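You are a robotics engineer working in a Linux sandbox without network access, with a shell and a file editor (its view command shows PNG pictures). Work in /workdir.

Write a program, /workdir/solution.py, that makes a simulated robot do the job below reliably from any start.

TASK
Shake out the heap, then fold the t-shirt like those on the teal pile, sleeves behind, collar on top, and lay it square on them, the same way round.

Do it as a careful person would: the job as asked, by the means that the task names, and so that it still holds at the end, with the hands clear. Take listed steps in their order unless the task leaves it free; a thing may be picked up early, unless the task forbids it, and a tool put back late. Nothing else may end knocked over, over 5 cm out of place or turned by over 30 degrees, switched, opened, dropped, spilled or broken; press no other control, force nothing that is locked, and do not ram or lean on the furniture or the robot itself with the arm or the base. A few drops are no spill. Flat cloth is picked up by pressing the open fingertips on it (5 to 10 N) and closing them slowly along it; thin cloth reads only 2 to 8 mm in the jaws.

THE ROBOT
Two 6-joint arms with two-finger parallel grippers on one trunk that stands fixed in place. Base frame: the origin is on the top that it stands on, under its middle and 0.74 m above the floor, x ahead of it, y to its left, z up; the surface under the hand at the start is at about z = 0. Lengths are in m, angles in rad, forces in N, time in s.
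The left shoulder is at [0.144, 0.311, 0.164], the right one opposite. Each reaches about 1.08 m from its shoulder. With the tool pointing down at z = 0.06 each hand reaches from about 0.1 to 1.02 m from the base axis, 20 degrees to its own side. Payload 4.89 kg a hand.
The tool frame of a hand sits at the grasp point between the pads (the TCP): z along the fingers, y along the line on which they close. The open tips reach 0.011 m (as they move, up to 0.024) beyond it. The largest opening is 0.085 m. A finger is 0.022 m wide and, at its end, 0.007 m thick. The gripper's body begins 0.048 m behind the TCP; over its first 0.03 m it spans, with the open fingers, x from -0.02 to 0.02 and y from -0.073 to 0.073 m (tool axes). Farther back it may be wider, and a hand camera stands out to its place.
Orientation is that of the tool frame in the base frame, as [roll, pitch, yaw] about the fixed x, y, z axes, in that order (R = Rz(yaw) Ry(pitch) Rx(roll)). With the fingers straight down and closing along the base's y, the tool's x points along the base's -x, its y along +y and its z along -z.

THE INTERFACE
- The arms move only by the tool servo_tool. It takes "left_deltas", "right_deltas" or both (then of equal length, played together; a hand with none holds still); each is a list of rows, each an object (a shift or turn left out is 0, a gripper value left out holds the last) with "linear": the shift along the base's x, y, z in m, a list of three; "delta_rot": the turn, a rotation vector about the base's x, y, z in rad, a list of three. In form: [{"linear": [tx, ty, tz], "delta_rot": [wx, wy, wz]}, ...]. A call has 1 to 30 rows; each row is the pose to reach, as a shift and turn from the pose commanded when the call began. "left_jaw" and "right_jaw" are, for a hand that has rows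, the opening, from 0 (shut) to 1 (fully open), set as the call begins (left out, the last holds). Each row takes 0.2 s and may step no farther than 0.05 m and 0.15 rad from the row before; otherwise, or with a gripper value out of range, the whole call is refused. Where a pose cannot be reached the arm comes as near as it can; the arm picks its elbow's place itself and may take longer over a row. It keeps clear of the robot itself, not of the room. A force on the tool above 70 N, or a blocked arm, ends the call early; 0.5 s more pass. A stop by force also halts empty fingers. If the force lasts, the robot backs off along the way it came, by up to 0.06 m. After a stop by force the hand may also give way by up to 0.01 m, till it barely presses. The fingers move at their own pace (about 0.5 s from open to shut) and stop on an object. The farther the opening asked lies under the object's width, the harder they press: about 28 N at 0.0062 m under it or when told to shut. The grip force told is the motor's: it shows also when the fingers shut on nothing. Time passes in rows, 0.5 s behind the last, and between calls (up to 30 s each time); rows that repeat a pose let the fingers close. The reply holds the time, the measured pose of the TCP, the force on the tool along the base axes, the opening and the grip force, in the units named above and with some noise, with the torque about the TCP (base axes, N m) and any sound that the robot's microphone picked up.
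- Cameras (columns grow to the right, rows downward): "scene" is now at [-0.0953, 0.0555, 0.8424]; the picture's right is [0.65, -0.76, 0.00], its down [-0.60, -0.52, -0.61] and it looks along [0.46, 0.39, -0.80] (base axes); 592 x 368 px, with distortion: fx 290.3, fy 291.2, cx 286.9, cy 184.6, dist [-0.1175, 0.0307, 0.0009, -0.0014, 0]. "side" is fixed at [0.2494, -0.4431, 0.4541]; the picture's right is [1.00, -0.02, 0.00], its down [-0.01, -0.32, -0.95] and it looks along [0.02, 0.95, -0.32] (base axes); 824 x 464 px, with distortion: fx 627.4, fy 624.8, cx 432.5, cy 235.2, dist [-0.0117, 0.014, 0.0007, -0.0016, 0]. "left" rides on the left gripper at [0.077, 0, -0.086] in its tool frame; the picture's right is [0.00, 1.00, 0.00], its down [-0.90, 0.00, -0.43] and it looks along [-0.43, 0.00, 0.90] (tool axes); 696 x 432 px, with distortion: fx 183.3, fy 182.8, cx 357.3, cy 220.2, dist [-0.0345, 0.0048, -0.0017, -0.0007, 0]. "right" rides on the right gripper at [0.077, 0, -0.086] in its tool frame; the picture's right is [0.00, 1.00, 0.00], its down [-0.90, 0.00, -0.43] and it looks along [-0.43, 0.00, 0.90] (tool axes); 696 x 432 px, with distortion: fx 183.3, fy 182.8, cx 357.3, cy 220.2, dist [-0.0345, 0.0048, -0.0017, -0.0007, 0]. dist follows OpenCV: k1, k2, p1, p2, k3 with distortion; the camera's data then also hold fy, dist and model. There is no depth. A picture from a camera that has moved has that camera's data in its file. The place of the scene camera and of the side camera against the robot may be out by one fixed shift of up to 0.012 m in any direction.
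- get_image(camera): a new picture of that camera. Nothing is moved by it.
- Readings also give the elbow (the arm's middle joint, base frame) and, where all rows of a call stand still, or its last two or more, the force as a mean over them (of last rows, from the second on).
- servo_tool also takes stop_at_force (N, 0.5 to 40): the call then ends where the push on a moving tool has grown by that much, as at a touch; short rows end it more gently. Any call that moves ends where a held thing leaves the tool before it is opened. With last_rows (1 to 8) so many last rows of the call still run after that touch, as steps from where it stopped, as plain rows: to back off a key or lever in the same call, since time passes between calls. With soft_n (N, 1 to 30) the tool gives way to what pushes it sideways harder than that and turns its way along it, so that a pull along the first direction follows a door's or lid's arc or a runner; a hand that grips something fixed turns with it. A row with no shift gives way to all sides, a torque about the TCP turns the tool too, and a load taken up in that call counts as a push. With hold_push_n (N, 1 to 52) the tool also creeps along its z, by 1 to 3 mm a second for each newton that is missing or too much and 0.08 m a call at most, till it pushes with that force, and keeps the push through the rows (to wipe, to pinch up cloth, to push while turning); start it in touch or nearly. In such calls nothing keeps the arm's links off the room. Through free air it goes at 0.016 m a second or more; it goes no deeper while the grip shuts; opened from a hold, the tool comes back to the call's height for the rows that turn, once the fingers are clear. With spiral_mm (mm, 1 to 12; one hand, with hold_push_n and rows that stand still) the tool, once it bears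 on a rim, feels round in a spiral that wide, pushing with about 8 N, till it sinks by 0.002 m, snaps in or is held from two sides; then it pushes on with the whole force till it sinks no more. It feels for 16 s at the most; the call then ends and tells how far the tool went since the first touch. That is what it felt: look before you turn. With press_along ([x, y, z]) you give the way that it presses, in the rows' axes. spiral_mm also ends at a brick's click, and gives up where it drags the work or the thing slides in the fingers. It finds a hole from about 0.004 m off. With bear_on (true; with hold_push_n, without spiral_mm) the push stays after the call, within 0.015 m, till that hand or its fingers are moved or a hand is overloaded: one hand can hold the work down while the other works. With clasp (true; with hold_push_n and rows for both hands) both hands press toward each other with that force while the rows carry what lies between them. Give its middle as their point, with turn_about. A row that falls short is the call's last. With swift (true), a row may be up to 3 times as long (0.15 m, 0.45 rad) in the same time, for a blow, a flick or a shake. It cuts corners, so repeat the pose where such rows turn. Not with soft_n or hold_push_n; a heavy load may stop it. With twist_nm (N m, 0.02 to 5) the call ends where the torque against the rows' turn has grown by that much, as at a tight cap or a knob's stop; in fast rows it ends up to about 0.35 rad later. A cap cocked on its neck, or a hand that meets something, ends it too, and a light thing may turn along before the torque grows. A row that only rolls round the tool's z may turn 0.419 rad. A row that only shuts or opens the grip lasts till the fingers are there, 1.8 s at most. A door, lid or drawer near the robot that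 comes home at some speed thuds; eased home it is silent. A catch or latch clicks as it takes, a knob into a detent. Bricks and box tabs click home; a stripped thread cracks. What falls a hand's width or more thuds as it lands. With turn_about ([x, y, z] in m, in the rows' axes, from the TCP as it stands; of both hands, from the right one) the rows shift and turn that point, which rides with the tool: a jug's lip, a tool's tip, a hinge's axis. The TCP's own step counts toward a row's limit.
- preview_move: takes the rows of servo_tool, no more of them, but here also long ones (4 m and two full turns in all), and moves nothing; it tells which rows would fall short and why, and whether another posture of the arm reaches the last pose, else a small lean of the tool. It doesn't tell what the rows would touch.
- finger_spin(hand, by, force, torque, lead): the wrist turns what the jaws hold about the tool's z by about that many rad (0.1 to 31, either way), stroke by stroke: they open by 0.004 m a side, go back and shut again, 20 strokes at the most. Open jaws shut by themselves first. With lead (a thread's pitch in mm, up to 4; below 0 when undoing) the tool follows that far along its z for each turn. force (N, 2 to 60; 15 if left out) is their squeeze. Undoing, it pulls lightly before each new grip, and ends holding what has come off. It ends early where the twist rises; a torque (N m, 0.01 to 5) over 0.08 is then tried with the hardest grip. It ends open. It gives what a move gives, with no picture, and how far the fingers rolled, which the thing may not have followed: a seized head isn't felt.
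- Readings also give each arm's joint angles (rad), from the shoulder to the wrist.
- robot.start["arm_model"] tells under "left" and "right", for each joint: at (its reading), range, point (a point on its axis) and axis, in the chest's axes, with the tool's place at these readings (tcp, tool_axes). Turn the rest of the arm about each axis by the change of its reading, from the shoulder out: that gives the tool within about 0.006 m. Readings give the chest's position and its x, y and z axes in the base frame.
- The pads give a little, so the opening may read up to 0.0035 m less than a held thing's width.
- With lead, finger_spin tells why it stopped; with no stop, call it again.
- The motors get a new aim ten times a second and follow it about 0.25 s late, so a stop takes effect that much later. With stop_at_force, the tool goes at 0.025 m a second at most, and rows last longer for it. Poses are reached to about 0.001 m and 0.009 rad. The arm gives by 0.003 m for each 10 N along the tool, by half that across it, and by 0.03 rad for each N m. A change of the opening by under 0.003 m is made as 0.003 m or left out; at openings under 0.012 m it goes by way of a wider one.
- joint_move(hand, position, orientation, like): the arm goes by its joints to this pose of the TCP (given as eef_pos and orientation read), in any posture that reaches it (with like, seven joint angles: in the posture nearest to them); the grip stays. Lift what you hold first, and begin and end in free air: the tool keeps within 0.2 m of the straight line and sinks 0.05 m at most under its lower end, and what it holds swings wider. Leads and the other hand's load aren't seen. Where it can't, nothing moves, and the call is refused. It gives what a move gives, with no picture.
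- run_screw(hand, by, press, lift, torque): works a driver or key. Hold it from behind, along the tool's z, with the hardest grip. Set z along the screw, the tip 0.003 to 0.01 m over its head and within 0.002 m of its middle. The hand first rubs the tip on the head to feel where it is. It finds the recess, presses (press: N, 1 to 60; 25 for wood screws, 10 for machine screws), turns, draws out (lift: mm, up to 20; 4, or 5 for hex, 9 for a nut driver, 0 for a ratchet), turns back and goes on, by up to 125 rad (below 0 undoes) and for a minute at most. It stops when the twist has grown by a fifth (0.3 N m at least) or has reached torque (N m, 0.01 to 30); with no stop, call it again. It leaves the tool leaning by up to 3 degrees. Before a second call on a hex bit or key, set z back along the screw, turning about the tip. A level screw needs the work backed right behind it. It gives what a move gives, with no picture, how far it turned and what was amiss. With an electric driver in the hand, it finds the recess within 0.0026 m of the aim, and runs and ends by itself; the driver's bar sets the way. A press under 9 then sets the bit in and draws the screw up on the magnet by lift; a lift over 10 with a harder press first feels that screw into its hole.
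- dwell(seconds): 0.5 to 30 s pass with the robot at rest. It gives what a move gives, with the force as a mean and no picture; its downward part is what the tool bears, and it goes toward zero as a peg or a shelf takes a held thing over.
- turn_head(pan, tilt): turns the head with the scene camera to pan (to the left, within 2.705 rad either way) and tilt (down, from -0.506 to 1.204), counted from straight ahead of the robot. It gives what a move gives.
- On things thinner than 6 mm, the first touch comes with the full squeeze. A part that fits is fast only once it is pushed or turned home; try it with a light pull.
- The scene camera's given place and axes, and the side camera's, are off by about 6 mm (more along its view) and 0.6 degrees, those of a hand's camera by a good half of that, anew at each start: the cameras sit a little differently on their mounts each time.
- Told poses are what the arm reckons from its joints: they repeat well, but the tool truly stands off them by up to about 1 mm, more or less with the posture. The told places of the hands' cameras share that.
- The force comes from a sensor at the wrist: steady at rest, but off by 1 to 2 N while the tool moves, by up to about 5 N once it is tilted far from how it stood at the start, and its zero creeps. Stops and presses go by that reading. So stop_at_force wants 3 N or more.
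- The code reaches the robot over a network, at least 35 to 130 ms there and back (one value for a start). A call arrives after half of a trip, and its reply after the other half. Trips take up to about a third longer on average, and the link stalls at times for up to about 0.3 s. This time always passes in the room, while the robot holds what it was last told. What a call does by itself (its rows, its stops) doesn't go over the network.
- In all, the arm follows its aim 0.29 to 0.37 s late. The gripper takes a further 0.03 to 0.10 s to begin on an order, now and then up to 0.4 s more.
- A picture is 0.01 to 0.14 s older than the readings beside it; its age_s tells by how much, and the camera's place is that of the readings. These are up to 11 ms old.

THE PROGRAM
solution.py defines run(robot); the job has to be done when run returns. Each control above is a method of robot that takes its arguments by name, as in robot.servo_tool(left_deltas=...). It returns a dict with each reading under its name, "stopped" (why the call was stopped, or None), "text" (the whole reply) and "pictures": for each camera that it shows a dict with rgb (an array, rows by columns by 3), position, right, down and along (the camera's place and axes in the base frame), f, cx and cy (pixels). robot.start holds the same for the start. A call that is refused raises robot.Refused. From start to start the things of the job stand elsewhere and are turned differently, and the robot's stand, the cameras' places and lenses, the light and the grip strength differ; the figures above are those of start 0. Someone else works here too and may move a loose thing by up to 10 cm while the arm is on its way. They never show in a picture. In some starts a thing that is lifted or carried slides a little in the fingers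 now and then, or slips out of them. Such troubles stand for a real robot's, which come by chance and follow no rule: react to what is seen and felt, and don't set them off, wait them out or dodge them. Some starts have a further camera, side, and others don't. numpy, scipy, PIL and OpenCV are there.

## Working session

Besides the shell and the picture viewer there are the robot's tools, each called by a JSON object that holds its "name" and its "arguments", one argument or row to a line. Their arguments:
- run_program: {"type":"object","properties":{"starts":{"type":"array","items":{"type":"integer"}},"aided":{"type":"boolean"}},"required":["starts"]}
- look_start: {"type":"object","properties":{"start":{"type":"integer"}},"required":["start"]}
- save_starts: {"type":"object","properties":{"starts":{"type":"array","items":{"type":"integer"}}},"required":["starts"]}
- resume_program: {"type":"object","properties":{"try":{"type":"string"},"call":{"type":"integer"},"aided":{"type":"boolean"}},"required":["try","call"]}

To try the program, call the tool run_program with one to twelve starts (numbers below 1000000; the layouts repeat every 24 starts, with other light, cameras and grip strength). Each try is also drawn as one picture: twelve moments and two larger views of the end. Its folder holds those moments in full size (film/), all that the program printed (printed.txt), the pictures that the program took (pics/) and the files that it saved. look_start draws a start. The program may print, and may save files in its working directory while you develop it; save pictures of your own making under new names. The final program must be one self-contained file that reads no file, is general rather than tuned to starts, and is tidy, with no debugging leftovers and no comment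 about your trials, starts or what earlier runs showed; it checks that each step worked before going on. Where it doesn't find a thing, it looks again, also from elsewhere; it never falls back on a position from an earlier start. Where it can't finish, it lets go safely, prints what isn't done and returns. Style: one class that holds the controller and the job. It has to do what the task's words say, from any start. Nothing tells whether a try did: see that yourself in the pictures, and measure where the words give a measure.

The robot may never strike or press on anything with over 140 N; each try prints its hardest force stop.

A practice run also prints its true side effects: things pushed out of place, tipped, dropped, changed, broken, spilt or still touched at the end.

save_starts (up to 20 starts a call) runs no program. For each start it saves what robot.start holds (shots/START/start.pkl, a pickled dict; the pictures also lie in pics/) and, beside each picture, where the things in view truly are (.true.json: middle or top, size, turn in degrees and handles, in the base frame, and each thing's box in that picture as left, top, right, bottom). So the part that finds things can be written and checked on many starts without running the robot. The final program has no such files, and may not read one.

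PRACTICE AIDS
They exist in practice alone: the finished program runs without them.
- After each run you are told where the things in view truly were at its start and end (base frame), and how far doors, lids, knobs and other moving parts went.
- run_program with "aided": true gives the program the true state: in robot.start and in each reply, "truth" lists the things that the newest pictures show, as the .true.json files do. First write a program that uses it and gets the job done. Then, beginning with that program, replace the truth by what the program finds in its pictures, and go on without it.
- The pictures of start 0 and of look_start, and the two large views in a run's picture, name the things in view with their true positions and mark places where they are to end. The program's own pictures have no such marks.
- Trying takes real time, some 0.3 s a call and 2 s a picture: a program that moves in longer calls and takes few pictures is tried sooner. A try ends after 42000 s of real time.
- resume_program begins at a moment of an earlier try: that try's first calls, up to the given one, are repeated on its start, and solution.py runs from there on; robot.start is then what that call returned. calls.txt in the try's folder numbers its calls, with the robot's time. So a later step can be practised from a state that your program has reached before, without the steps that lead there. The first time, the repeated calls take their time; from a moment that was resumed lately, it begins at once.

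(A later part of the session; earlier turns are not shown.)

View /workdir/view/a.png

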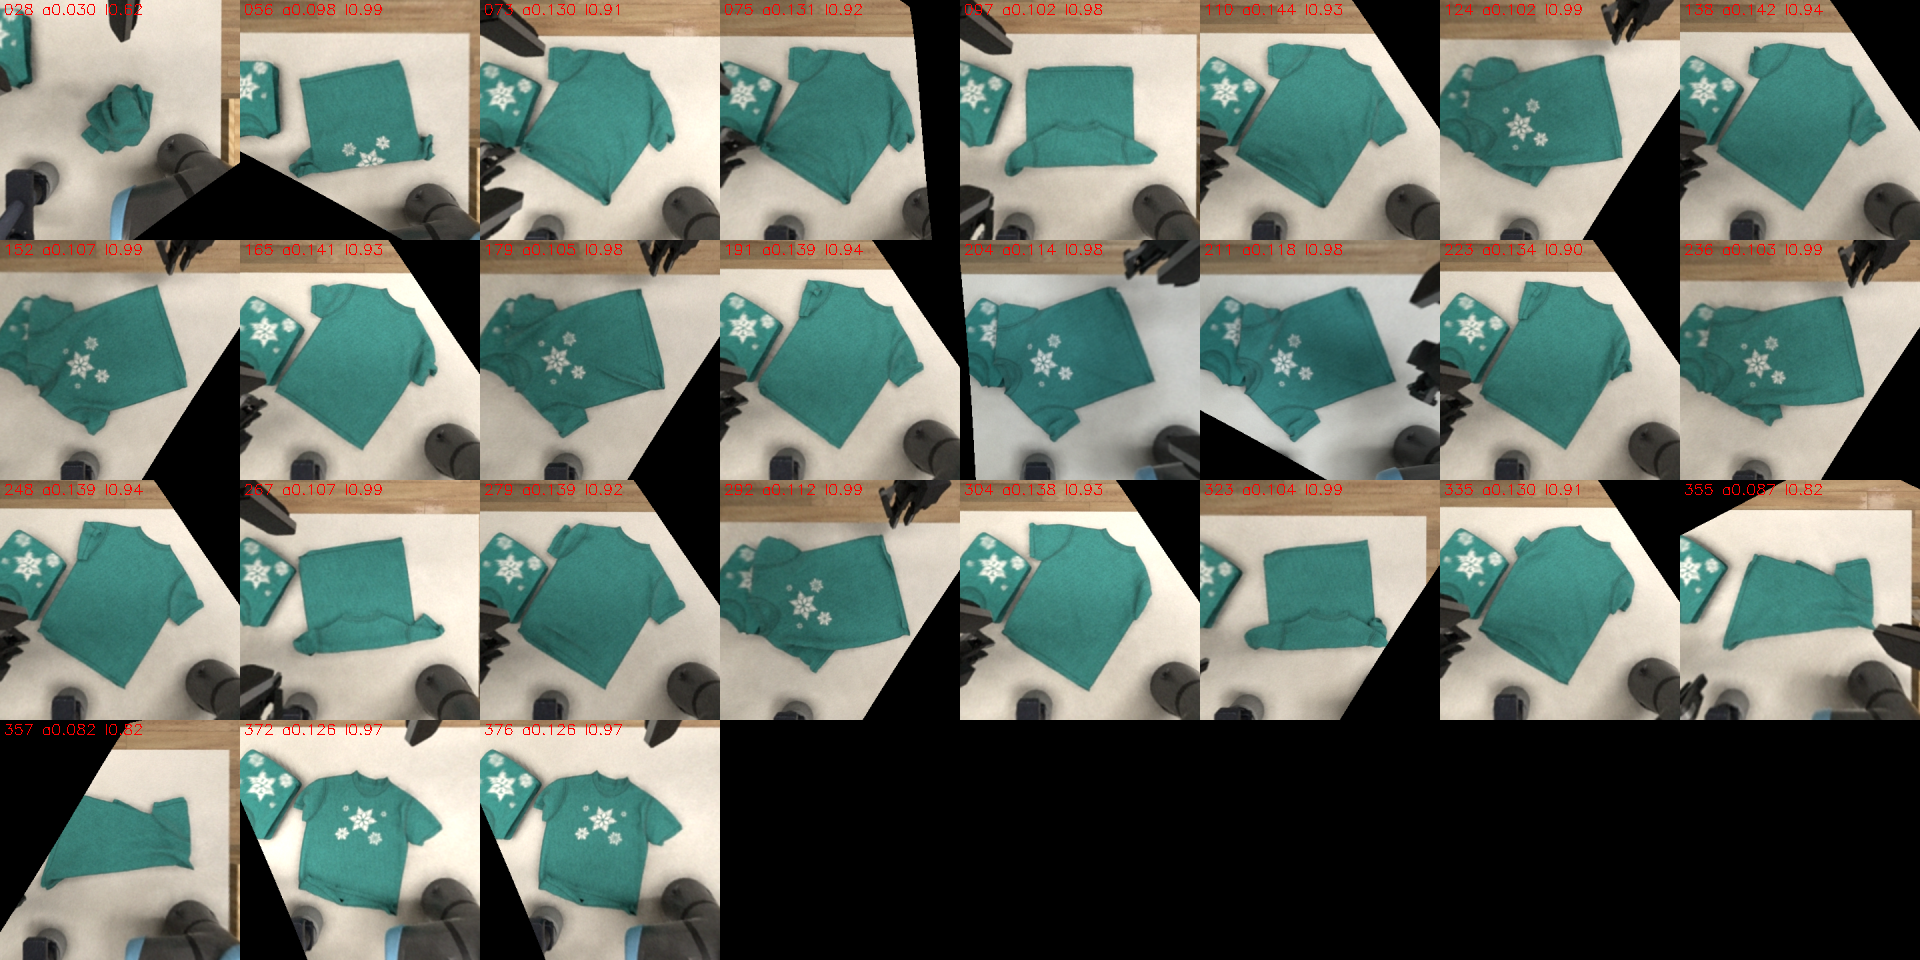

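View /workdir/view/b.png

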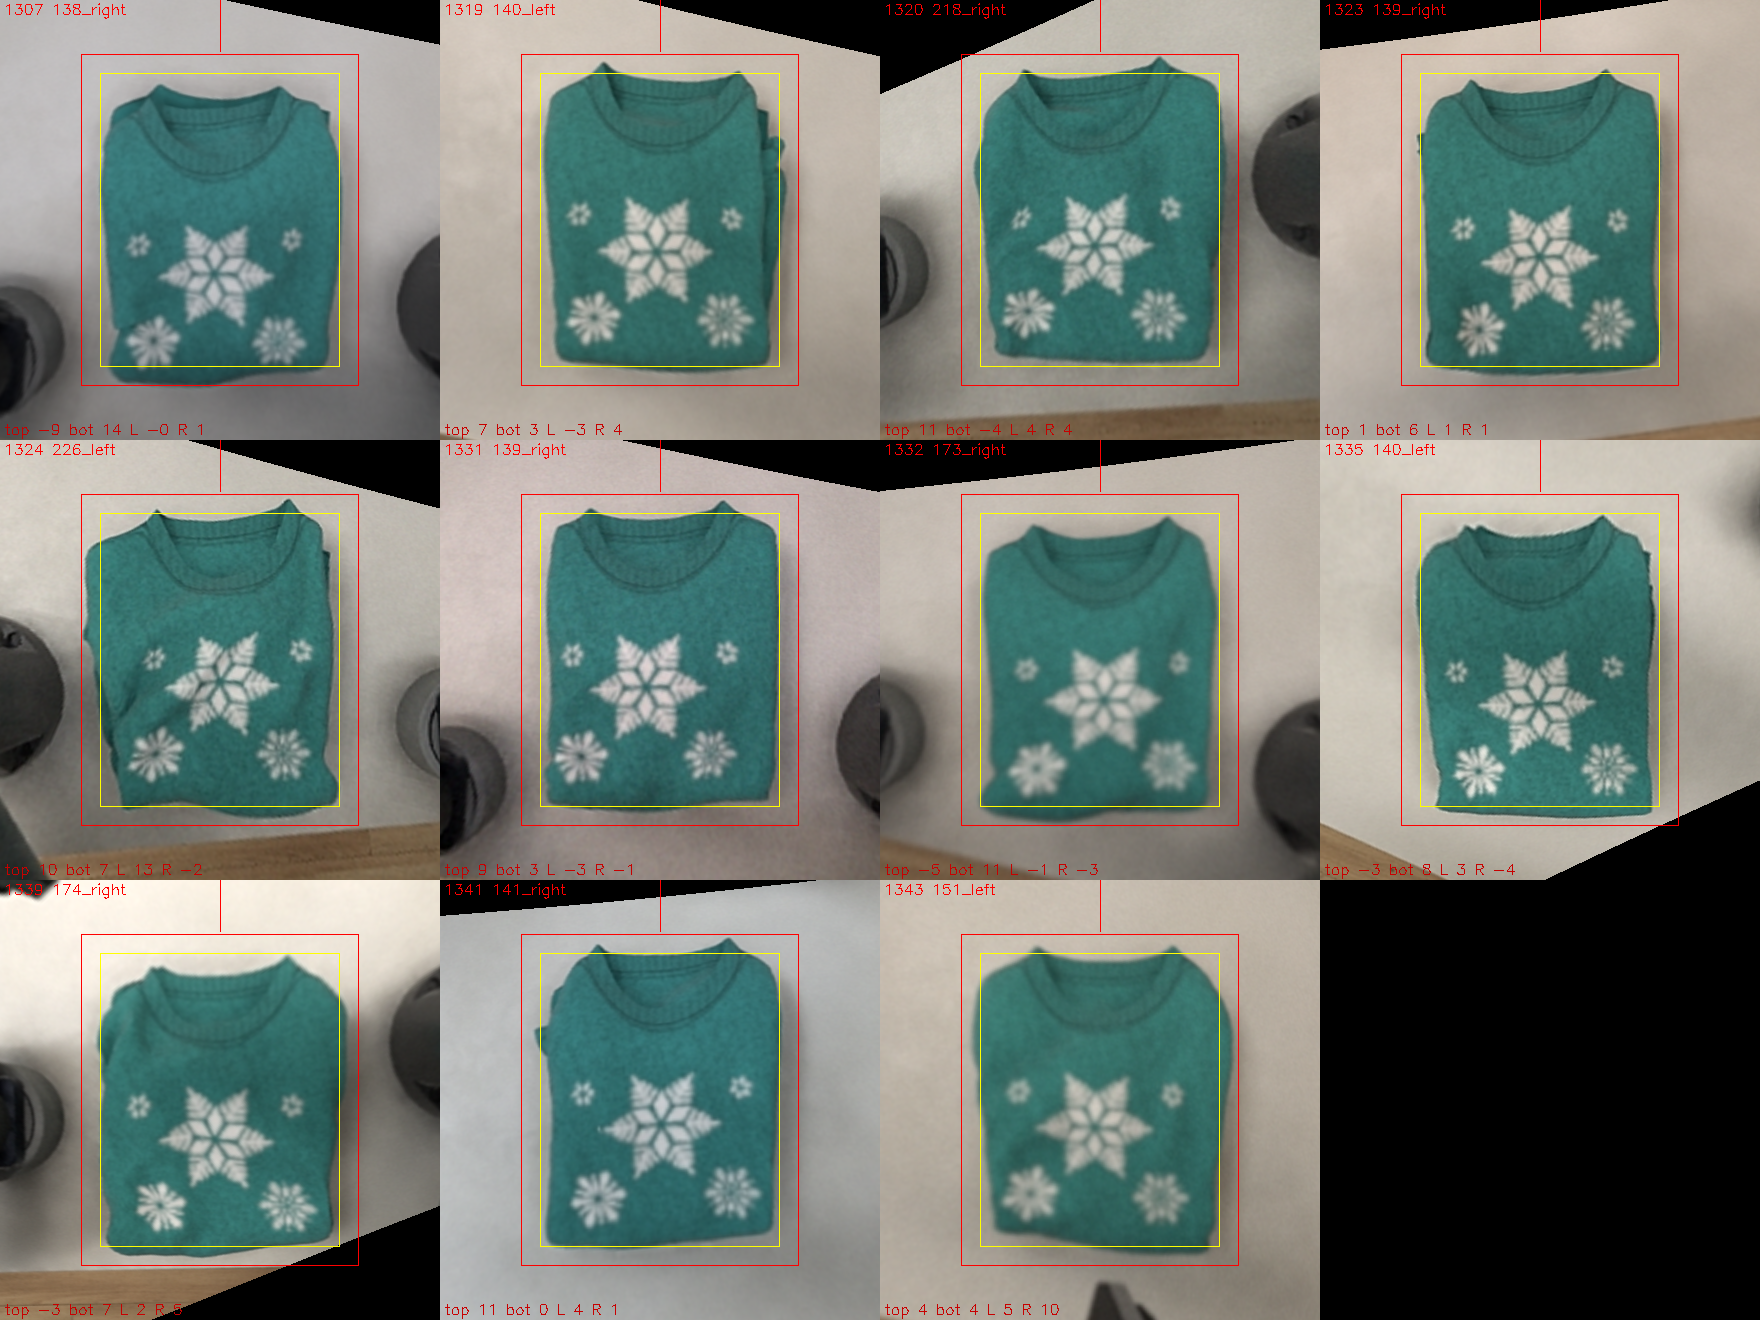

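```bash
cd /workdir; ls; ls runs 2>/dev/null | tail -3; cat src/[a-y]_*.py | diff - solution.py && echo same; wc -l solution.py
```

```text
old
pics
runs
shots
solution.py
src
start0
tools
view
052_start1339
052_start1341
052_start1343
same
1381 solution.py
```

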